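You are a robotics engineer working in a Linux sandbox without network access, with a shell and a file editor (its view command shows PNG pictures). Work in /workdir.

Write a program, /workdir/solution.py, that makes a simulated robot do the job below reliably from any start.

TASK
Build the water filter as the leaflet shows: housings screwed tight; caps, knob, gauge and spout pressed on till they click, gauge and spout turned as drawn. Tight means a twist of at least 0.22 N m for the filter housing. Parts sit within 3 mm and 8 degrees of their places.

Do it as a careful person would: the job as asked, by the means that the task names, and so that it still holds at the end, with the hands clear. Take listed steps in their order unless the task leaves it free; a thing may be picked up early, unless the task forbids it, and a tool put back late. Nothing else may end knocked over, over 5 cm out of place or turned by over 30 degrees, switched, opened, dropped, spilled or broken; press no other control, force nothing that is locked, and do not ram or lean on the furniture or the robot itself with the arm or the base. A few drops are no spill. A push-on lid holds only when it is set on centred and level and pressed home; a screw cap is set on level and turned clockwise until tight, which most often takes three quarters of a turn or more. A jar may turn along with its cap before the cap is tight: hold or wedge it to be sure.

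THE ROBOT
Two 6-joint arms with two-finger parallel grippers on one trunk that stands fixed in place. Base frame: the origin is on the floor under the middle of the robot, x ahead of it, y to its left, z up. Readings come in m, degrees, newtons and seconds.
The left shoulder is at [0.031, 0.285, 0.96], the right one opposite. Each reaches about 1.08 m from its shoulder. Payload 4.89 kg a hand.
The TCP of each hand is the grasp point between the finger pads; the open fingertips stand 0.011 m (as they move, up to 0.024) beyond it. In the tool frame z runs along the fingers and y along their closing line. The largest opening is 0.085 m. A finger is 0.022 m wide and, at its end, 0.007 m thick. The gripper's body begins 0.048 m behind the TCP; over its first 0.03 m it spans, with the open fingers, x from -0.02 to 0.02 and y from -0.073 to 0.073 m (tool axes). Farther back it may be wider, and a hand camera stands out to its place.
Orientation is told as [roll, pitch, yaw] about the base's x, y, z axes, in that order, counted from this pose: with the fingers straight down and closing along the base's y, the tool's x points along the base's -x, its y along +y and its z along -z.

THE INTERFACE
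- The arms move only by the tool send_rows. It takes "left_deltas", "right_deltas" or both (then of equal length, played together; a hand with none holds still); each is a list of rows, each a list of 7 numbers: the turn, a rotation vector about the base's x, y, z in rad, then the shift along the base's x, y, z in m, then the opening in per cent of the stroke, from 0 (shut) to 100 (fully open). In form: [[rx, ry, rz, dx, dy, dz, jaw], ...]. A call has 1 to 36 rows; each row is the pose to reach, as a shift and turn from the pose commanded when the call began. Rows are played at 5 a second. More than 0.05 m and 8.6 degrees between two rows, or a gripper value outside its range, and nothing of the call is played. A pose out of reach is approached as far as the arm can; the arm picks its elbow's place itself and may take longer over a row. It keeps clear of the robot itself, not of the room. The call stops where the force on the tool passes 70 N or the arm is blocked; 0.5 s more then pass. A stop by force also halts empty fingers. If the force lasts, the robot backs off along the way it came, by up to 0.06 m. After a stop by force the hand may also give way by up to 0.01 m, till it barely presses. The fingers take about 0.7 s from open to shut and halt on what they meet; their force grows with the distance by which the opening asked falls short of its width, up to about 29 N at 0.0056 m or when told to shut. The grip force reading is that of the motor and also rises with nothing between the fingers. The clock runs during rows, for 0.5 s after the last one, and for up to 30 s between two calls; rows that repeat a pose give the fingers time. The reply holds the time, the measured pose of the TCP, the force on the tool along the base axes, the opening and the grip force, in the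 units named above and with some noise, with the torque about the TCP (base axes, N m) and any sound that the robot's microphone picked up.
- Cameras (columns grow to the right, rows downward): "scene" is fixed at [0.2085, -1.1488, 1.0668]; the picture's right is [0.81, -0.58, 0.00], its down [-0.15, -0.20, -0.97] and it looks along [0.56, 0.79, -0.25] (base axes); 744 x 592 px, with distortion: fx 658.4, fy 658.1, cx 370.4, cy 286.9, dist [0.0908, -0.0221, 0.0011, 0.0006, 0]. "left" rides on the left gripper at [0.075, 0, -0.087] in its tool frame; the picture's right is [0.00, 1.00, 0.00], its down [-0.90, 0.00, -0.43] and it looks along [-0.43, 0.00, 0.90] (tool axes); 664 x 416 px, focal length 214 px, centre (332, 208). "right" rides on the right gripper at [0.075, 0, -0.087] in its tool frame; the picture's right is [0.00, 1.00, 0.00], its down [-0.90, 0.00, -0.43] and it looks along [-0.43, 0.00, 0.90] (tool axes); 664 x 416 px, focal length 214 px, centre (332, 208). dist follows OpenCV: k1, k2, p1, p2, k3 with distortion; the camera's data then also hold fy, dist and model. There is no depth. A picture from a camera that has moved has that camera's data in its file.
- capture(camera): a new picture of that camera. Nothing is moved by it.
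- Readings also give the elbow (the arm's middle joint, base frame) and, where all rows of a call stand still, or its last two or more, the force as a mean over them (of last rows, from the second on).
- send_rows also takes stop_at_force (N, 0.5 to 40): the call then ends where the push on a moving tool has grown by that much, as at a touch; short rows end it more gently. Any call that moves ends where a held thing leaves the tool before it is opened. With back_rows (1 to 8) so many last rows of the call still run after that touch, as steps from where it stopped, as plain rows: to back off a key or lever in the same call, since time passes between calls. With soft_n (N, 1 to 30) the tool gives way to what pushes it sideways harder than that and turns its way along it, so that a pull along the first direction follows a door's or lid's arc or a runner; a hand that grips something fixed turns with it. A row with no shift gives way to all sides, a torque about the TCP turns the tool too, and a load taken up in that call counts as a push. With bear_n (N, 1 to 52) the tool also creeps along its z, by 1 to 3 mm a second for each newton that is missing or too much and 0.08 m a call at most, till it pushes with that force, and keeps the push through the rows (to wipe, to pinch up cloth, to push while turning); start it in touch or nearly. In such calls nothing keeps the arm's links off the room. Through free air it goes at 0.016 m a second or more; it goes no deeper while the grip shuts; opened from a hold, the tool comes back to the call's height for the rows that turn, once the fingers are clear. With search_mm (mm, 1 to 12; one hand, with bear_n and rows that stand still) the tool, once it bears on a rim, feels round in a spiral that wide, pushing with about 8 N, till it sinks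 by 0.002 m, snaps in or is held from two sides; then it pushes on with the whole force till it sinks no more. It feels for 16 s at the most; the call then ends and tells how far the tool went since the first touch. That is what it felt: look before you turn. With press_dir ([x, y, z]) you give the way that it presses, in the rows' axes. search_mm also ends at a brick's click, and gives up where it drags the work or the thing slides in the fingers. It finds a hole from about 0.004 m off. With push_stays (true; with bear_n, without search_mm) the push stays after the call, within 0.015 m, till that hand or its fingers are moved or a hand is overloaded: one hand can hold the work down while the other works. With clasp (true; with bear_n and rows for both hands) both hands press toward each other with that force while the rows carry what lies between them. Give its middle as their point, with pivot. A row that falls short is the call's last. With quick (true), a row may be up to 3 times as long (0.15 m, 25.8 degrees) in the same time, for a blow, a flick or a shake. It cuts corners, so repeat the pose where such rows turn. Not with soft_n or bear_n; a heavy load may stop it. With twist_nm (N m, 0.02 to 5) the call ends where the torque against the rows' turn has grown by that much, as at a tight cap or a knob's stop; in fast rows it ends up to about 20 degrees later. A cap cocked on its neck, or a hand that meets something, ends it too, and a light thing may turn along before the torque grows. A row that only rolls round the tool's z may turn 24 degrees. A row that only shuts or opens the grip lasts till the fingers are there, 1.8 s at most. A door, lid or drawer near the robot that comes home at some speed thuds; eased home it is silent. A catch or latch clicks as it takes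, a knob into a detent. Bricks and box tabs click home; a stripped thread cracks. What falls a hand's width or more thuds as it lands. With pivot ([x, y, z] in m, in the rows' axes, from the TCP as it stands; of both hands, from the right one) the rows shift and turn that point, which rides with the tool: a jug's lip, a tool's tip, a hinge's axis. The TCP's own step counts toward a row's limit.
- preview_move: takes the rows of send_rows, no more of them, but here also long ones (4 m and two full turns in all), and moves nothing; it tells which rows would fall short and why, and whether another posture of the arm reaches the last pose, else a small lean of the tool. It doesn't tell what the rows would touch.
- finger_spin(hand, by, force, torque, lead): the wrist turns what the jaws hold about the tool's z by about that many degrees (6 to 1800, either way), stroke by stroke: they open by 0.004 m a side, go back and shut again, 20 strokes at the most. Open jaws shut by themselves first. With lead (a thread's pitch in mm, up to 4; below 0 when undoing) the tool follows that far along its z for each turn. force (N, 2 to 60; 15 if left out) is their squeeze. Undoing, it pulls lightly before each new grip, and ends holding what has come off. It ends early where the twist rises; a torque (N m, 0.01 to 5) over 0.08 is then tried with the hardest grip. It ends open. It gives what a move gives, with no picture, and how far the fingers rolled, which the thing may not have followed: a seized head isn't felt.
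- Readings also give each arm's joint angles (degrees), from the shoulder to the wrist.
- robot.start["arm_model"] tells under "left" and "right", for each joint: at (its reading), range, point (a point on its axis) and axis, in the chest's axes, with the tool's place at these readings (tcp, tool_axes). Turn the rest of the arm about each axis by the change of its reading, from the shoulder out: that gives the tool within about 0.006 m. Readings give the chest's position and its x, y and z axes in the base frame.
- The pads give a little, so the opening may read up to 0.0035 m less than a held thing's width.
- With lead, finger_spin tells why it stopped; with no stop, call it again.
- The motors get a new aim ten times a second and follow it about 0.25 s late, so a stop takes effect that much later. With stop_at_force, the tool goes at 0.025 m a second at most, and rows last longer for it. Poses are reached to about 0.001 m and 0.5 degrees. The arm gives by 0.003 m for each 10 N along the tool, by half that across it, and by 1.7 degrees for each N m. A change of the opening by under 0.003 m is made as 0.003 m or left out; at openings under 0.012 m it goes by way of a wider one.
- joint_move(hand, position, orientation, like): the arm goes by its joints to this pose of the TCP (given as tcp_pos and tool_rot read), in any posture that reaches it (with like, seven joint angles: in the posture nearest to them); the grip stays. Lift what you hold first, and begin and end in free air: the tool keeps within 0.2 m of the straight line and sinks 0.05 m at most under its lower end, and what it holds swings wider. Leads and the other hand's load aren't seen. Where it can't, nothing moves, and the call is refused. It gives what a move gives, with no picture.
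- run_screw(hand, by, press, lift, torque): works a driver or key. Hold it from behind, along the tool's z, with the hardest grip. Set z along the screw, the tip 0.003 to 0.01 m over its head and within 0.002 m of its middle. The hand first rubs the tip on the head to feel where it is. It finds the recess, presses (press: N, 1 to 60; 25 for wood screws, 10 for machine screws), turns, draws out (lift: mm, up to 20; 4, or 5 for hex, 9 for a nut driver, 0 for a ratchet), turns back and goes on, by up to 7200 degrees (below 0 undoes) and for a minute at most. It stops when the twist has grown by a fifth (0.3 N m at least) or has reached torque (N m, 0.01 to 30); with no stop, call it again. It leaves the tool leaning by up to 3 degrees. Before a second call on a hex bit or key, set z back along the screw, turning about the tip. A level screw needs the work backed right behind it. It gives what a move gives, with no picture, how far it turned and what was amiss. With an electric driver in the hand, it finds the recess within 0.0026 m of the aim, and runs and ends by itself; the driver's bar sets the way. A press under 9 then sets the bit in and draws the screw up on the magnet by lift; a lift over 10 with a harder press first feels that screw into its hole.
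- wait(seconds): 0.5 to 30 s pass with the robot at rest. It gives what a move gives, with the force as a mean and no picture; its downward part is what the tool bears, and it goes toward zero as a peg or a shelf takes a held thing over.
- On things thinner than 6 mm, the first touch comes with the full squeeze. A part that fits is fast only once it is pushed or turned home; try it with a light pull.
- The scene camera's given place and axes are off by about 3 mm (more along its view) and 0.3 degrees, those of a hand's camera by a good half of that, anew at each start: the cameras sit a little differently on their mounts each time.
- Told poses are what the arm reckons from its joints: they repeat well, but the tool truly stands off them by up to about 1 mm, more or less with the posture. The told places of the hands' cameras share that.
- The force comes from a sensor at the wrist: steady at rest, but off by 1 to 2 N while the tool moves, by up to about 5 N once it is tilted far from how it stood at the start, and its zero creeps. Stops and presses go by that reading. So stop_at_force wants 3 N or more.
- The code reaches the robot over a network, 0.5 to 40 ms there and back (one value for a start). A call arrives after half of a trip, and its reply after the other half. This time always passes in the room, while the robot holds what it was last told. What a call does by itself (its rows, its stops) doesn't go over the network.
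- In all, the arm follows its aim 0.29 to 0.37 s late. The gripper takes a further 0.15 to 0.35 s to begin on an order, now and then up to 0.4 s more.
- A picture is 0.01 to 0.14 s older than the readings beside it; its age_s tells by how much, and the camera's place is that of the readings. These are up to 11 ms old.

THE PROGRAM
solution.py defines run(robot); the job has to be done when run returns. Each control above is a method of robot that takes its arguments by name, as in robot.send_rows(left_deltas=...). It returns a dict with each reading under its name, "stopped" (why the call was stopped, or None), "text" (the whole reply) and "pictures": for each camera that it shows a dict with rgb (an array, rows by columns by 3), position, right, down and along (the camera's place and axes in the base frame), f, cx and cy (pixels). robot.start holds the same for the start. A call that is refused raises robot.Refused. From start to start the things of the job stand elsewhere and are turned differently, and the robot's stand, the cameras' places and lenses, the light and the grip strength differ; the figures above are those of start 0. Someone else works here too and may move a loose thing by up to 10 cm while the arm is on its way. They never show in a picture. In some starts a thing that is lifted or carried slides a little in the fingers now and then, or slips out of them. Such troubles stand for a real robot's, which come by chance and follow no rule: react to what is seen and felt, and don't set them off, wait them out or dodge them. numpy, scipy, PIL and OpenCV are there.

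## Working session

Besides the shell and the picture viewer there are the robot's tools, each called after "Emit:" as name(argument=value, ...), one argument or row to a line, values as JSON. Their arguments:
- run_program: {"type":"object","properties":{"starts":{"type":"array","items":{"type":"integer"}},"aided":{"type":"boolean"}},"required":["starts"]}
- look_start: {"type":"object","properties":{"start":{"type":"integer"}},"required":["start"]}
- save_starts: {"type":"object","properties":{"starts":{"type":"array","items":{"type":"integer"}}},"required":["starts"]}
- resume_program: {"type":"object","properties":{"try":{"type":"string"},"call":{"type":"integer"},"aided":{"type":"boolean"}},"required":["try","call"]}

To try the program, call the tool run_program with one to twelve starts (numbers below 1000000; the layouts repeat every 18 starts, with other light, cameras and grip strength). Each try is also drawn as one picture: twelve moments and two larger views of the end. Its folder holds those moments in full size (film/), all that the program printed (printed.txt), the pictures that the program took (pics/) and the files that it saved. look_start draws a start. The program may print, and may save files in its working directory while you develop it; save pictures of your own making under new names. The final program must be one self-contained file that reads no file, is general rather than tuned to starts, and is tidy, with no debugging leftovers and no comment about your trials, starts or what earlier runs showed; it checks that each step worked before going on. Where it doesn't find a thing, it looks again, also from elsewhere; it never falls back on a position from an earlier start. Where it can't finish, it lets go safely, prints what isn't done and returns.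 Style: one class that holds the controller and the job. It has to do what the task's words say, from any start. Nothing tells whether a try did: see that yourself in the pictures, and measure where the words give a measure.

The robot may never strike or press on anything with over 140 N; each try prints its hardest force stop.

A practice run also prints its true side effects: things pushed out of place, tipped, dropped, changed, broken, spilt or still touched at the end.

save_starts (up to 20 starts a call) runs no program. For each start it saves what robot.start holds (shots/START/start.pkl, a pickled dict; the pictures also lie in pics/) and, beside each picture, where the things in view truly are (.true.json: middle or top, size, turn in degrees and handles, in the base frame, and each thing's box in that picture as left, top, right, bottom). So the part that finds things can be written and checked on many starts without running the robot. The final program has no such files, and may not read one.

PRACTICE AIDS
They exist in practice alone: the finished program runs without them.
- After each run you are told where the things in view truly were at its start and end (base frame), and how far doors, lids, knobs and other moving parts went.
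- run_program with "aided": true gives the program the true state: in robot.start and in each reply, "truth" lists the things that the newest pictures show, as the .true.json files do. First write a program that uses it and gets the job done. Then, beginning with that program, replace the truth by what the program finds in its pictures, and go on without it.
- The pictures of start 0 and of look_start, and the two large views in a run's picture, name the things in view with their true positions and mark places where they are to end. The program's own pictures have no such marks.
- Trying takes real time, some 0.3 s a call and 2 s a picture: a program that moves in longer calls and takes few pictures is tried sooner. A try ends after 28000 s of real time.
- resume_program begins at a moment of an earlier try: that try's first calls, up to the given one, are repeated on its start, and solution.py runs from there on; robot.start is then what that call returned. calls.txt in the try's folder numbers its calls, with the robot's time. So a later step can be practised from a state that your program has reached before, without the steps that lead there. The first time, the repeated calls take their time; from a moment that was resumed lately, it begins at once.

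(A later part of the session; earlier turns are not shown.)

```bash
ls -t /tmp/bash_jobs.$UID | head -3; for d in $(ls -t /tmp/bash_jobs.$UID | head -2); do ls -la /tmp/bash_jobs.$UID/$d; done
```

```text
a616a2640d65
0ef4499c3994
total 20
drwx------ 2 agent agent 4096 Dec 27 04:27 .
drwx------ 4 agent agent 4096 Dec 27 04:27 ..
-rw-r--r-- 1 agent agent    5 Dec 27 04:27 pid
-rw-r--r-- 1 agent agent    0 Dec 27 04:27 stderr
-rw-r--r-- 1 agent agent   26 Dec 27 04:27 stdout
-rw-r--r-- 1 agent agent  312 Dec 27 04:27 waiter
total 24
drwx------ 2 agent agent 4096 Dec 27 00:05 .
drwx------ 4 agent agent 4096 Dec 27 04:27 ..
-rw-r--r-- 1 agent agent    5 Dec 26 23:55 pid
-rw-r--r-- 1 agent agent    2 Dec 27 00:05 rc
-rw-r--r-- 1 agent agent   58 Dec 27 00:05 stderr
-rw-r--r-- 1 agent agent    0 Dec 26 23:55 stdout
-rw-r--r-- 1 agent agent  311 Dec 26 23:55 waiter
```

```bash
cd /workdir && ls && wc -l src/* && cat src/a_head.py
```

```text
H.py
R.pkl
ba.pkl
ba.py
build.py
bun.py
devbase.py
devcal.py
dry.py
dry2.py
e1.py
ed.py
geo.py
lib0.py
m.png
mont.py
mounts.pkl
o1.txt
o2.txt
parts.py
parts2.py
pics
runs
shots
solution.py
src
src_018
src_019
start0
t1.py
t10.py
t11.py
t12.py
t13.py
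t14.py
t2.py
t3.py
t4.py
t5.py
t6.py
t7.py
t8.py
t9.py
tmpd
v
vis.py
  314 src/a_head.py
  316 src/b_vision.py
  781 src/c_class.py
 1411 total
"""Builds the water filter: seals, cartridges, centring rings, housings, caps, gauge, knob, tray, grid, spout.

Parts are found by laying their edges and colours onto the pictures of the hand cameras. The tables of
shapes are written in millimetres, with the origin under the middle of a part. All else is in metres and
degrees, and a pose is a 4 x 4 matrix.
"""
import time  #D
from itertools import product
from types import SimpleNamespace as Record

import cv2
import numpy as np
from numpy.linalg import inv, norm
from scipy.spatial.transform import Rotation

UP = np.array([0.0, 0.0, 1.0])
TABLE, BOARD, RAILS, DECK = 0.710, 0.719, 0.726, 0.738  # heights of what parts rest on
CELL = 0.003                                            # of the map of the table
MAP = np.stack(np.meshgrid(np.arange(0.42, 1.05, CELL), np.arange(-0.85, 0.7, CELL), indexing='ij'), -1)
SIDES = {'left': 1, 'right': -1}
STROKE = 0.085
STIFFNESS = 2400                                        # N/m, of the arm along the tool
HOVER = 0.012                                           # a part is lined up this far over its socket
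THREAD_TRAVEL, THREAD_PITCH = 0.009, 0.003
TIGHT = 0.36                                            # N m, well over the twist that is asked
SURVEY = {'left': [(0.65, 0.17), (0.78, 0.20), (0.78, 0.36), (0.65, 0.42)],
          'right': [(0.65, -0.66), (0.78, -0.58), (0.65, -0.42), (0.78, -0.32), (0.71, -0.12)]}


# Poses

def pose(place=(0, 0, 0), roll=0, pitch=0, yaw=0):
    matrix = np.eye(4)
    matrix[:3, :3] = Rotation.from_euler('xyz', [roll, pitch, yaw], degrees=True).as_matrix()
    matrix[:3, 3] = place
    return matrix


def tool_pose(place, roll=0, pitch=0, yaw=0):
    return pose(place, roll, pitch, yaw) * [-1, 1, -1, 1]


def apply(matrix, points):
    return np.asarray(points) @ matrix[:3, :3].T + matrix[:3, 3]


def raised(matrix, height):
    return pose(height * UP) @ matrix


def nudged(matrix, change, frame):
    """The pose after a shift (mm) and a turn along and about the axes of the frame."""
    return frame @ pose(np.divide(change[:3], 1000), *change[3:6]) @ inv(frame) @ matrix


def apart(first, second):
    """The distance and the angle between two poses."""
    turn = Rotation.from_matrix(first[:3, :3] @ second[:3, :3].T)
    return norm(first[:3, 3] - second[:3, 3]), np.degrees(turn.magnitude())


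def tilt(matrix):
    return np.degrees(np.arccos(np.clip(matrix[2, 2], -1, 1)))


def heading(matrix):
    """The yaw of poses whose y axis is about level."""
    return np.degrees(np.arctan2(-matrix[..., 0, 1], matrix[..., 1, 1]))


def leaned(matrix, lean, centre):
    """The pose after the least turn about the centre that brings it to this tilt."""
    axis = np.cross(UP, matrix[:3, 2] + [1e-9, 0, 0])
    turn = np.eye(4)
    turn[:3, :3] = Rotation.from_rotvec(axis / norm(axis) * (lean - tilt(matrix)), degrees=True).as_matrix()
    return pose(centre) @ turn @ pose(-centre) @ matrix


def wrap(angle, period=360):
    return (angle + period / 2) % period - period / 2


def lattice(reach, step, heights=(0,)):
    """Shifts on a square lattice that is given in millimetres."""
    steps = np.arange(-reach, reach + 0.1, step)
    return np.array(list(product(steps, steps, heights))) / 1000


SPINS = np.array([pose(yaw=yaw) for yaw in range(0, 360, 10)])


# The arms and hands

def fingertip(opening):
    """How far the fingertips stand beyond the TCP."""
    return 0.0113 + 0.0572 * (np.sqrt(1 - (opening / 0.1144 - 0.103) ** 2) - 0.767)


def hand_boxes(opening):
    """The hand as boxes in the tool frame: pads, fingers, links, palm, flange, camera, plug and wrist."""
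    half, tip = opening / 2, fingertip(opening)
    finger = np.array([[[-0.011, half, tip - 0.038], [0.011, half + 0.0075, tip]],
                       [[-0.011, half, tip - 0.05], [0.011, half + 0.0125, tip - 0.015]],
                       [[-0.02, half - 0.003, -0.065], [0.02, half + 0.031, tip - 0.044]]])
    body = [[[-0.02, -0.068, -0.105], [0.02, 0.068, -0.055]], [[-0.04, -0.04, -0.145], [0.04, 0.04, -0.09]],
            [[0.055, -0.018, -0.115], [0.1, 0.018, -0.075]], [[-0.068, -0.015, -0.12], [-0.03, 0.015, -0.08]],
            [[-0.045, -0.045, -0.29], [0.045, 0.045, -0.145]]]
    return np.vstack([np.stack([finger, finger * [1, -1, 1]], 1).reshape(6, 2, 3), body])


def corners(boxes):
    return np.stack([boxes[:, ends, [0, 1, 2]] for ends in product((0, 1), repeat=3)], 1)


def distance_to_boxes(points, boxes, frames):
    """For each frame, the least distance between the points and the boxes that ride on it."""
    local = ((points - frames[:, None, :3, 3]) @ frames[:, :3, :3]).astype(np.float32)
    squares = [(np.maximum(abs(local - box.mean(0)) - abs(box[1] - box[0]) / 2, 0) ** 2).sum(2).min(1, initial=1)
               for box in boxes.astype(np.float32)]
    return np.sqrt(np.min(squares, axis=0))


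def arm_posture(hand, tools):
    """For tool poses: the arm's bearing, and where the forearm ends, ahead of and above the shoulder."""
    fingers = tools[..., :3, 2]
    x, y, z = (tools[..., :3, 3] - 0.2423 * fingers - [0.06, 0.42 * SIDES[hand], 0.96]).T
    bearing = np.arctan2(y, x) + SIDES[hand] * np.arcsin(np.minimum(0.1333 / np.hypot(x, y), 1))
    cos, sin = np.cos(bearing), np.sin(bearing)
    slope = np.arctan2(fingers[..., 0] * cos + fingers[..., 1] * sin, -fingers[..., 2])
    return np.degrees(bearing), x * cos + y * sin - 0.0997 * np.cos(slope), z - 0.0997 * np.sin(slope)


def reachable(hand, tools, span=0.803, twist=150):
    bearing, ahead, above = arm_posture(hand, tools)
    return (np.hypot(ahead, above) < span) & (above > -0.11) & (abs(wrap(heading(tools) - bearing)) < twist)


def between(hand, start, end, shares):
    """Tool poses on the straight way; the wrist turns the way round that its joint allows."""
    ends = []
    for tool in (start, end):
        roll, pitch, yaw = Rotation.from_matrix(tool[:3, :3] * [-1, 1, -1]).as_euler('xyz', degrees=True)
        bearing = arm_posture(hand, tool)[0]
        ends.append(np.r_[tool[:3, 3], roll, pitch, bearing + wrap(yaw - bearing)])
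    values = ends[0] + np.outer(shares, ends[1] - ends[0])
    return np.array([tool_pose(value[:3], *value[3:]) for value in values]), norm((ends[1] - ends[0])[3:])


# The parts

def edge_rows(points, along, face, wall, radius=0.0):
    """Edge samples: place, direction, the normals of the two faces that meet there, and a radius.

    With a radius, the sample lies on the outline of a round body about that place and direction.
    """
    columns = [np.broadcast_to(column, points.shape) for column in (points / 1000, along, face, wall)]
    return np.hstack(columns + [np.full((len(points), 1), radius / 1000)])


def ring_of(radius, z, count=8):
    angles = np.linspace(0, 2 * np.pi, count, endpoint=False)
    return np.c_[radius * np.cos(angles), radius * np.sin(angles), np.full(count, z)]


def circle(radius, z, face=1, wall=False):
    out = ring_of(1, 0, int(np.clip(1.8 * radius, 12, 36)))
    return edge_rows(radius * out + z * UP, np.cross(UP, out), face * UP, out if wall else face * UP)


def square(half, z, face=1, wall=False):
    out = np.repeat(ring_of(1, 0, 4), 8, axis=0)
    along = np.cross(UP, out)
    points = half * (out + np.tile(np.linspace(-0.82, 0.82, 8), 4)[:, None] * along) + z * UP
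    return edge_rows(points, along, face * UP, out if wall else face * UP)


def bars(offsets, half, z, count=4):
    points = np.array([(x, y, z) for x in offsets for y in np.linspace(-half, half, count)])
    return edge_rows(points, [0, 1, 0], UP, UP)


def tube(path, radius, face=0):
    along = np.gradient(path, axis=0)
    along /= norm(along, axis=1, keepdims=True)
    return np.vstack([edge_rows(path, along, face * UP, face * UP, side * radius) for side in (1, -1)])


def flanks(radius, low, high):
    count = int(np.clip((high - low) / 4, 2, 12))
    return tube(np.linspace(low, high, 2 * count + 1)[1::2, None] * UP, radius)


def cylinder(radius, low, high):
    return np.vstack([circle(radius, high, 1, True), circle(radius, low, -1, True), flanks(radius, low, high)])


def bend(y, z, radius, start, count):
    angles = np.radians(np.linspace(start, start - 90, count))
    return np.c_[0 * angles, y + radius * np.cos(angles), z + radius * np.sin(angles)]


def behind_arch(shape):
    """The shape with normals that leave it unseen from where the spout's arch hides it."""
    return np.hstack([shape[:, :6], np.tile([1, -0.3, 0, -1, -0.3, 0], (len(shape), 1)), shape[:, 12:]])


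def placed(shape, matrix):
    turned = [shape[:, first:first + 3] @ matrix[:3, :3].T for first in (3, 6, 9)]
    return np.hstack([apply(matrix, shape[:, :3]), *turned, shape[:, 12:]])


def hull_of(shape):
    """Points on the surface of a shape."""
    shape = shape[shape[:, 12] >= 0]
    cos, sin, _ = ring_of(1, 0, 10).T[..., None, None]
    around = cos * np.cross(shape[:, 3:6], [1, 0, 0]) + sin * [1, 0, 0]
    return np.unique((shape[:, :3] + shape[:, 12:] * around).reshape(-1, 3).round(4), axis=0)


def make_kind(shape, spots, finish, core=None, rests=(0, 90, 180), period=0, faces=10, least=0.5, sway=0, **sizes):
    """A kind of part.

    spots: where its colour shows; finish: how it is fitted; rests: tilts at which it can lie; period: the
    turn after which it looks the same (0 if round); faces: the turn between the sides that can be gripped;
    least: the match that counts as seen; sway: how far it may lean where it stands. Of the sizes, pinch and
    offset tell where it is gripped, depth how far the fingertips go past there, floor how low on the part
    they may go and graze how near to the ground, entry how far the part sinks into its socket, and spare and
    slack how much wider than the part the fingers open to grip it and to let it go.
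    """
    usual = {'offset': 0, 'least_depth': -3.1, 'floor': 0, 'graze': 1.2, 'spare': 12, 'slack': 7}
    sizes = {name: size / 1000 for name, size in {**usual, **sizes}.items()}
    shape = np.vstack(shape)
    hull = np.vstack([hull_of(shape), 0 * UP, sizes['height'] * UP])
    return Record(shape=shape, hull=hull, spots=spots / 1000, finish=finish, core=core, rests=rests,
                  period=period, faces=faces, least=least, sway=sway, **sizes,
                  to_grip=sizes['width'] + sizes['spare'], to_free=sizes['width'] + sizes['slack'])


ARCH = np.vstack([bend(33.6, 101.9, 33.6, 180, 12), np.linspace([0, 37, 135.5], [0, 49, 135.5], 4),
                  bend(52.4, 117.9, 17.6, 90, 7), np.linspace([0, 70, 114], [0, 70, 103], 3)])
RISER = np.vstack([circle(12, 0, -1, True), behind_arch(np.vstack([circle(12, 29.5), flanks(12, 0, 29.5),
                                                                   flanks(5.4, 35, 100)]))])
STEM = np.vstack([circle(8.6, 0.5, -1), circle(5, 0.5, -1), tube(np.linspace(3, 9, 3)[:, None] * UP, 8.6, -1)])
SEAL = make_kind([circle(27.6, 3.8, 1, True), circle(27.6, 1, -1, True), circle(22.4, 3.8)], ring_of(25, 4),
                 'drop', rests=(0,), height=5, pinch=2.5, depth=3, least_depth=2.9, floor=-9, graze=-1,
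                 offset=24.6, width=6.7, spare=8.5, entry=8)
CARTRIDGE = make_kind([cylinder(16.5, 0.5, 77.2), circle(5, 88.5)], ring_of(12, 76), 'set', rests=(0, 90),
                      height=90, pinch=62, depth=12, width=33, entry=23)
RING = make_kind([cylinder(18, 1.5, 9.2), circle(5.2, 9.2)], ring_of(12, 8), 'set', rests=(0,),
                 height=10, pinch=6, depth=4, width=36, entry=12)
HOUSING = make_kind([cylinder(27.1, 1.2, 15.3), circle(22.5, 15.3), flanks(26.5, 15, 99), circle(26.5, 99, 1, True)],
                    ring_of(24.7, 14), 'screw', least=0.4,
                    height=104, pinch=86, depth=10, width=54, slack=12, entry=76)
CAP = make_kind([cylinder(11, 0.5, 14.4), circle(9.4, 17.1, 1, True), circle(5.2, 0, -1)], ring_of(7.5, 13), 'press',
                height=17.1, pinch=8.5, depth=5, width=21.5, entry=10)
GAUGE = make_kind([cylinder(17, 11.4, 22.3), circle(15.3, 24), STEM], ring_of(6, 24), 'press',
                  rests=(0, 90, 54, 180), period=360, height=24, pinch=19, depth=5, width=34, slack=6, entry=10)
KNOB = make_kind([cylinder(14.9, 12.8, 22), circle(12.1, 25.7), STEM], ring_of(8, 22), 'press',
                 rests=(0, 90, 64, 180), height=26, pinch=17, depth=8, width=30, entry=10)
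TRAY = make_kind([square(27.3, 21, 1, True), square(24, 21), square(26.8, 0.5, -1, True)], ring_of(15, 15), 'set',
                 period=90, faces=90, height=22, pinch=17, depth=5, floor=8, width=54, entry=7)
GRID = make_kind([square(23.1, 15.6, 1, True), square(19.9, 15.6), square(23, 0, -1, True), circle(5.6, 34.7),
                  flanks(5.7, 20, 34), bars([-14.9, -8.3, 8.3, 14.9], 16, 15.6)], ring_of(15, 15), 'set',
                 period=180, least=0.42, height=35, pinch=28, depth=9, floor=17.5, width=11.8, entry=19)
SPOUT = make_kind([RISER, tube(ARCH, 5.45)], np.vstack([[40 * UP, 60 * UP, 80 * UP], ARCH[::5]]), 'press',
                  rests=(0, 90, -90), period=360, faces=180, least=0.42, sway=3,
                  height=135, pinch=92, depth=12, width=10.9, entry=17)
NECK = make_kind([cylinder(22.1, 28, 42.6), circle(18.5, 42.6), circle(5, 51)], ring_of(20.3, 42), None,
                 height=52, width=44)
POST, SPOUT_POST, FRAME = cylinder(4.9, 28, 37.6), cylinder(4.9, 28, 44.6), square(27.4, 34.2)
RAIL_PAIR = bars([-21, -15, 15, 21], 29, 0, 13)
NECKS = [(-0.140, 0.028), (-0.058, 0.028), (0.024, 0.028)]
DECK_HALF = np.array([0.182, 0.072])

# The leaflet: name, kind, colour, socket, place on the base (to the right and to the back), height and yaw.
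STEPS = [
    *[(f'seal {n + 1}', SEAL, 'red', None, neck, DECK, 0) for n, neck in enumerate(NECKS)],
    ('sediment cartridge', CARTRIDGE, 'white', NECK.shape, NECKS[0], DECK, 0),
    ('carbon cartridge', CARTRIDGE, 'black', NECK.shape, NECKS[1], DECK, 0),
    ('mineral cartridge', CARTRIDGE, 'blue', NECK.shape, NECKS[2], DECK, 0),
    *[(f'centring ring {n + 1}', RING, 'yellow', None, neck, 0.816, 0) for n, neck in enumerate(NECKS)],
    *[(f'housing {n + 1}', HOUSING, 'grey', None, neck, 0.743, 0) for n, neck in enumerate(NECKS)],
    ('white cap', CAP, 'white', POST, (-0.140, -0.042), DECK, 0),
    ('black cap', CAP, 'black', POST, (-0.058, -0.042), DECK, 0),
    ('blue cap', CAP, 'blue', POST, (0.024, -0.042), DECK, 0),
    ('gauge', GAUGE, 'white', POST, (-0.099, -0.042), DECK, 0),
    ('knob', KNOB, 'teal', POST, (0.074, -0.042), DECK, 0),
    ('drip tray', TRAY, 'grey', FRAME, (0.135, -0.029), DECK, 0),
    ('drip grid', GRID, 'grey', None, (0.135, -0.029), 0.7415, 0),
    ('spout', SPOUT, 'busy', SPOUT_POST, (0.135, 0.046), DECK, 180),
]


def lowest(kind, matrix):
    return apply(matrix, kind.hull)[:, 2].min()


def resting(kind, matrix, level=0.0):
    """The pose, raised or lowered till the part rests on a surface at this level."""
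    return raised(matrix, level - lowest(kind, matrix))


def middle(kind, matrix):
    return apply(matrix, kind.height / 2 * UP)


def grip_on(kind, lean, back=0.0, aside=0.0):
    """The tool's pose in the frame of a part that it holds."""
    beyond = fingertip(kind.width) - kind.depth + back
    if kind is SEAL:  # both corners of the inner finger have to reach under the middle of the wall
        beyond -= 0.011 * abs(np.tan(np.radians(lean)))
    return tool_pose([0, kind.offset, kind.pinch], pitch=lean) @ pose([aside, 0, -beyond])
```

```bash
cd /workdir && cat src/b_vision.py
```

```text
# Vision

def project(view, points):
    local = (points - view.place) @ view.axes.T
    return view.centre + view.f * local[..., :2] / np.maximum(local[..., 2:], 1e-3)


def sample(image, pixels):
    rows = pixels.reshape(-1, pixels.shape[-2], 2).astype(np.float32)
    found = [cv2.remap(image, rows[first:first + 30000], None, cv2.INTER_LINEAR)
             for first in range(0, len(rows), 30000)]
    return np.concatenate(found).reshape(pixels.shape[:-1] + image.shape[2:])


def hidden(view, bodies):
    """The view without the pixels that the bodies (each a set of points) cover."""
    free = view.free.copy()
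    for points in bodies:
        border = cv2.convexHull(np.clip(project(view, points), -9999, 9999).round().astype(np.int32))
        cv2.fillConvexPoly(free, border, 0)
        cv2.polylines(free, [border], True, 0, 3)
    return Record(**{**vars(view), 'free': free})


def remounted(view, mount):
    """The view with its camera shifted (mm) and turned along and about its own axes."""
    return Record(**{**vars(view), 'place': view.place + mount[:3] @ view.axes / 1000,
                     'axes': pose(0, *mount[3:])[:3, :3] @ view.axes})


def blurred(view):
    """The view with wide edges, for a coarse search."""
    return Record(**{**vars(view), 'grain': cv2.GaussianBlur(view.grain, (0, 0), 2)})


def make_view(picture, tool, opening):
    """A picture with its camera, edge directions and colour classes; the hand itself is masked out."""
    rgb = picture['rgb'].astype(np.float32)
    left, _, right = np.linalg.svd([picture['right'], picture['down'], picture['along']])
    view = Record(place=np.array(picture['position']), axes=left @ right, f=picture['f'],
                  centre=(picture['cx'] - 0.5, picture['cy'] - 0.5),
                  free=np.pad(np.ones(np.subtract(rgb.shape[:2], 6), np.uint8), 3))
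    view = hidden(view, apply(tool, corners(hand_boxes(opening)[:7])))
    view.rgb = picture['rgb']  #D

    pixels = cv2.blur(rgb, (5, 5))[view.free > 0]
    darkest = pixels.min(1)
    low, high = np.percentile(darkest, [80, 96])
    rgb /= pixels[(darkest >= low) & (darkest <= high)].mean(0)

    even = cv2.GaussianBlur(np.sqrt(rgb), (0, 0), 0.6)
    grey = even.mean(2, keepdims=True)
    view.shades = np.dstack([grey, 2 * (even - grey)])
    smooth = cv2.GaussianBlur(view.shades, (0, 0), 0.7)
    gx, gy = (cv2.Sobel(smooth, -1, *order, scale=1 / 8) for order in ((1, 0), (0, 1)))
    xx, yy, xy = (gx * gx).sum(2), (gy * gy).sum(2), (gx * gy).sum(2)
    energy = xx + yy + max(6 * float(np.median((xx + yy)[view.free > 0])), 0.006 ** 2)
    view.grain = np.dstack([(xx - yy) / energy, 2 * xy / energy])

    logs = np.log(cv2.blur(rgb, (3, 3)) + 0.004)
    red, blue, light = logs[..., 0] - logs[..., 1], logs[..., 2] - logs[..., 1], logs.mean(2)
    view.tints = np.dstack([red, blue, light])
    plain = (abs(red) < 0.17) & (abs(blue) < 0.3)
    classes = {'red': (red > 0.5) & (blue > -0.7), 'yellow': (red > 0) & (blue + 2 * red < -0.15),
               'teal': (red < -0.3) & (blue < 0.22), 'blue': (red < -0.3) & (blue > 0.25),
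               'white': plain & (light - 2 * blue > -0.8), 'black': plain & (light - 2 * blue < -0.65),
               'grey': plain, 'wood': red - blue > 0.42,
               'busy': cv2.blur(norm(view.grain, axis=2) * view.free, (15, 15)) > 0.16}
    view.classes = {name: mask.astype(np.uint8) for name, mask in classes.items()}
    return view


def outline(view, shape, shifts=None):
    """Where a shape's edges lie in the picture, which way they run there, and which of them face the camera.

    With shifts, all three are given for each shift.
    """
    shape = placed(shape, np.c_[view.axes, -view.axes @ view.place]).T[:, None]
    points = shape[:3].copy()
    if shifts is not None:
        shape = shape.astype(np.float32)
        points = shape[:3] + (view.axes @ shifts.T).astype(np.float32)[..., None]
    along, round_ = shape[3:6], shape[12, 0] != 0
    seen = np.minimum((points * shape[6:9]).sum(0), (points * shape[9:12]).sum(0)) <= 0
    if round_.any():
        axis, radius = along[..., round_], shape[12][:, round_]
        side = np.cross(points[..., round_], axis, axis=0)
        distance = np.sqrt((side * side).sum(0)) + 1e-9
        sine = np.clip(radius / distance, -1, 1)
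        points[..., round_] += radius / distance * (side * np.sqrt(1 - sine ** 2) + np.cross(side, axis, axis=0) * sine)
        seen[:, round_] &= abs(sine) < 0.8
    flat = points[:2] / np.maximum(points[2], 1e-3)
    run = along[:2] - flat * along[2]
    run /= np.sqrt((run * run).sum(0)) + 1e-12
    found = np.dstack([view.f * flat[0] + view.centre[0], view.f * flat[1] + view.centre[1]]), np.dstack(run), seen
    return found if shifts is not None else [each[0] for each in found]


def average(views, points, shifts, doubt, measure):
    """For each shift of the points, the mean of what the nearby views measure on their free pixels.

    The doubt is the share of one view's worth of nothing that is added, so that little evidence counts little.
    """
    shifts = np.zeros((1, 3)) if shifts is None else shifts
    total, count = np.zeros(len(shifts)), np.full(len(shifts), doubt * len(points))
    for view in views:
        near = norm(points.mean(0) + shifts - view.place, axis=1) < 0.44
        if near.any():
            pixels, values, seen = measure(view, shifts[near])
            seen = seen * sample(view.free, pixels)
            total[near] += (values * seen).sum(1)
            count[near] += seen.sum(1)
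    return total / count


def agreement(view, pixels, run):
    """Near 1 where an edge of the picture runs the given way, near -1 where one runs across it."""
    grain, x, y = sample(view.grain, pixels), run[..., 0], run[..., 1]
    return grain[..., 0] * (y * y - x * x) - 2 * grain[..., 1] * x * y


def match(views, shape, shifts=None):
    """How well the pictures' edges run along those of the shape, from about 0 to 1, for each shift."""
    def measure(view, near):
        pixels, run, seen = outline(view, shape, near)
        return pixels, agreement(view, pixels, run), seen
    return average(views, shape[:, :3], shifts, 0.15, measure)


def share(views, colour, spots, shifts=None):
    """The share of the spots that show this colour, for each shift."""
    def measure(view, near):
        pixels = project(view, spots + near[:, None])
        return pixels, sample(view.classes[colour], pixels), 1.0
    return average(views, spots, shifts, 0.15, measure)


def nearest_edges(view, shape, reach):
    """For each sample of a shape: the strongest edge within reach (pixels), its normal and its weight."""
    pixels, run, seen = outline(view, shape)
    normal = np.c_[-run[:, 1], run[:, 0]]
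    steps = np.arange(-reach - 1, reach + 1.01, 0.5)
    lines = pixels[:, None] + steps[:, None] * normal[:, None]
    profile = sum(sample(view.shades, lines + side * run[:, None]) for side in (-1, 0, 1)) / 3
    slope = norm(profile[:, 2:] - profile[:, :-2], axis=2)
    before, here, after, steps = slope[:, :-2], slope[:, 1:-1], slope[:, 2:], steps[2:-2]
    peaks = np.where((here >= after) & (here > before), here, 0) * np.exp(-0.5 * (steps / reach) ** 2)
    best = np.arange(len(pixels)), peaks.argmax(1)
    curve = np.minimum(before[best] - 2 * here[best] + after[best], -1e-6)
    offsets = steps[best[1]] + 0.25 * np.clip((before[best] - after[best]) / curve, -2, 2)
    edges = pixels + offsets[:, None] * normal
    free = sample(view.free, np.stack([pixels, edges])).min(0)
    return edges, normal, np.clip(peaks.max(1) / 0.04, 0, 1) * seen * free


def fit(model, spread, reaches):
    """The values that lay model(values), a list of views and shapes, onto the pictures' edges.

    The spread tells how far each value is expected from zero; one without spread stays there.
    """
    basis = np.diag(np.array(spread, float))[np.nonzero(spread)]
    units = np.zeros(len(basis))
    for reach in reaches:
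        found = [nearest_edges(view, shape, reach) for view, shape in model(units @ basis)]
        edges, normals, weights = (np.concatenate(column) for column in zip(*found))

        def misses(at):
            return ((np.vstack([outline(*pair)[0] for pair in model(at @ basis)]) - edges) * normals).sum(1)

        miss = misses(units)
        slopes = np.array([(misses(units + 0.01 * axis) - miss) / 0.01 for axis in np.eye(len(units))]).T
        step = np.zeros(len(units))
        for _ in range(8):
            weighted = slopes.T * weights / (1 + ((miss + slopes @ step) / (reach / 5)) ** 2)
            step = -np.linalg.solve(weighted @ slopes + np.eye(len(units)), weighted @ miss + units)
        units = units + step
    return units @ basis


def align(views, shape, start, frame, spread, reaches=(2.5, 2, 1.5, 1.5)):
    """The match and the pose of a shape, fitted from a start by shifts and turns in the given frame."""
    def model(change):
        moved = placed(shape, nudged(start, change, frame))
        return [(view, moved) for view in views]
    found = nudged(start, fit(model, spread, reaches), frame)
    return match(views, placed(shape, found))[0], found


def align_resting(views, kind, start, sway=0):
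    """The match and the pose of a part that keeps its height and, but for some sway, its tilt."""
    turns = kind.period or 20 < tilt(start) < 160
    lean = max(sway, kind.sway)
    spread = [3, 3, sway / 4, lean, lean, 5 if turns else 0]
    return align(views, kind.shape, start, pose(middle(kind, start)), spread)


def scan(views, shape, starts, shifts, cost=0.0):
    """The start and shift, as one pose, at which the shape matches best; the cost is taken off per metre."""
    scores = [match(views, placed(shape, start), shifts) - cost * norm(shifts, axis=1) for start in starts]
    start, shift = np.unravel_index(np.argmax(scores), np.shape(scores))
    return pose(shifts[shift]) @ starts[start]


def crispness(views, shape):
    """Like the match, but only edges that lie within a fraction of a pixel count."""
    def measure(view, _):
        pixels, run, seen = outline(view, shape)
        edges = nearest_edges(view, shape, 3)[0]
        return pixels[None], agreement(view, pixels, run) * np.exp(-((edges - pixels) ** 2).sum(1)), seen
    return average(views, shape[:, :3], None, 0.15, measure)[0]


def identify(views, kind, centre, level):
    """The match and the pose of a part near this centre that lies any way, on or a little over this level."""
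    coarse, shifts = [blurred(view) for view in views], lattice(15, 3, range(0, 29, 4))
    step, shape = 15 if kind.height < 0.05 else 9, kind.shape[::len(kind.shape) // 40]
    fits = []
    for lean in {*range(0, 181, step), *map(abs, kind.rests)}:
        turns = 360 * (1 if kind.period and kind is not GAUGE else np.sin(np.radians(lean))) // step + 1
        found = []
        for yaw, spin in product(np.arange(turns) * 360 / turns, {0, kind.period // 180 * 90}):
            start = resting(kind, pose(centre, 0, lean, yaw) @ pose(-kind.height / 2 * UP, yaw=spin), level)
            scores = match(coarse, placed(shape, start), shifts)
            found.append((scores.max(), pose(shifts[scores.argmax()]) @ start))
        sway = 1 if lean in kind.rests else 6
        for _, start in sorted(found, key=lambda entry: -entry[0])[:6 if lean in kind.rests else 2]:
            score, place = align(views, kind.shape, start, pose(middle(kind, start)), [3, 3, 3, sway, sway, 8], (5, 4, 3, 2, 1.5))
            fits.append((crispness(views, placed(kind.shape, place)), place, score))
    FITS[:] = fits  #D
    return max(fits, key=lambda entry: entry[0])[:2]


FITS = []  #D


FITS = []  #D
def settle(views, kind, guess):
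    """The match and the pose of a loose part near a guess; it may rest flat, or aslant on something."""
    shifts = np.array(list(product(np.arange(-9, 9.1), np.arange(-9, 9.1), [0]))) / 1000
    centre, level = middle(kind, guess), lowest(kind, guess)
    if level < DECK + 0.003:
        level = min((TABLE, BOARD, RAILS, DECK), key=lambda height: abs(height - level))
    rests = sorted(kind.rests, key=lambda lean: abs(lean - tilt(guess)))
    starts = [resting(kind, nudged(leaned(guess, lean, centre), [0, 0, 0, 0, 0, yaw], pose(centre)), level)
              for lean in rests if lean == rests[0] or abs(lean - tilt(guess)) < 40
              for yaw in (range(-9, 10, 3) if kind.period or lean % 180 else [0])]
    score, flat = align_resting(views, kind, scan(views, kind.shape, starts, shifts))

    starts = [resting(kind, nudged(flat, [0, 0, 0, *lean[:2], 0], pose(centre)), TABLE if level <= BOARD else level)
              for lean in ring_of(12, 0)] + [guess]
    other, aslant = align_resting(views, kind, scan(views, kind.shape, starts, shifts[::2]), sway=5)
    return (other, aslant) if other > score + 0.06 and apart(aslant, flat)[1] > 4 else (score, flat)


def search(views, kind, colour, lean, cells, most):
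    """The best matches and poses of a part that rests at this tilt on any of the cells."""
    rest = resting(kind, pose(pitch=lean))
    anchor = kind.spots[0] if kind.core is None else kind.spots[0] * UP
    cells = cells + apply(rest, anchor)[2] * UP
    for gate in dict.fromkeys(['busy', colour]):
        cells = cells[share(views, gate, np.zeros((1, 3)), cells) > 0.45]
    if kind.core is not None and lean == 0:
        cells = cells[np.argsort(-match(views, placed(kind.core[::2], pose(-anchor)), cells))[:800]]
    period = 360 if lean % 180 else 0 if kind is GAUGE else kind.period
    found = []
    for yaw in np.arange(0, period or 1, 6 if kind is SPOUT else 10):
        turned = pose(yaw=yaw) @ rest
        turned[:3, 3] -= apply(turned, anchor)
        shape = placed(kind.shape, turned)
        places = cells[share(views, colour, apply(turned, kind.spots), cells) > 0.5]
        for thinning, keep in ((7, 500), (3, 80)):
            places = places[np.argsort(-match(views, shape[::thinning], places))[:keep]]
        found += [(score, place, turned) for score, place in zip(match(views, shape, places), places)]
    best = []
    for _, place, turned in sorted(found, key=lambda entry: -entry[0]):
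        start = turned.copy()
        start[:3, 3] += place
        if len(best) < most and all(norm((start - other)[:2, 3]) > 0.02 for other in best):
            best.append(start)
    fits = [align_resting(views, kind, start) for start in best]
    beside = ring_of(0.007, 0, 24)  # a match on a long straight edge is just as good a little farther along
    return [(score, found) for score, found in fits
            if score > match(views, placed(kind.shape, found), beside).max() + 0.08]


def tints_at(views, points):
    """The mean redness, blueness and lightness at the points, over the views that show them."""
    pixels = [project(view, points)[None] for view in views]
    weights = [sample(view.free, at)[0, :, None] / norm(points[0] - view.place) ** 2 + 1e-6
               for view, at in zip(views, pixels)]
    return sum(sample(view.tints, at)[0] * weight for view, at, weight in zip(views, pixels, weights)) / sum(weights)


def shows_bore(views, matrix):
    """Whether the underside of a cap, gauge or knob in this pose is darker in its middle than at its rim."""
    inner, outer = (np.median(tints_at(views, apply(matrix, ring_of(radius, 0, 16) / 1000))[:, 2]) for radius in (3, 7))
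    return inner - outer < -0.25


def right_way_up(views, kind, score, found):
    """The match and the pose of a standing cap, gauge or knob, turned over if its bore tells so."""
    other = settle(views, kind, found @ pose(kind.height * UP, pitch=180))
    upright, inverted = sorted([(score, found), other], key=lambda entry: tilt(entry[1]))
    return inverted if inverted[0] > upright[0] - 0.15 and shows_bore(views, inverted[1]) else upright


def read_dial(views, gauge):
    """The gauge's pose, turned so that the red, yellow and green band of its dial lies as in its shape."""
    red, blue, _ = tints_at(views, apply(gauge, ring_of(10.5, 24, 360) / 1000)).T
    angles = (np.arange(360) + 30) % 360 - 30
    bands = [angles < 22, (22 <= angles) & (angles < 67), (67 <= angles) & (angles < 210)]
    pairs = [(red, 1.0 * bands[0] + 0.2 * bands[1] - 0.7 * bands[2]), (blue, -1.0 * bands[1] - 0.4 * bands[2])]
    scores = sum(np.array([(seen - seen.mean()) @ np.roll(drawn, turn) for turn in range(360)]) for seen, drawn in pairs)
    return gauge @ pose(yaw=scores.argmax())
```

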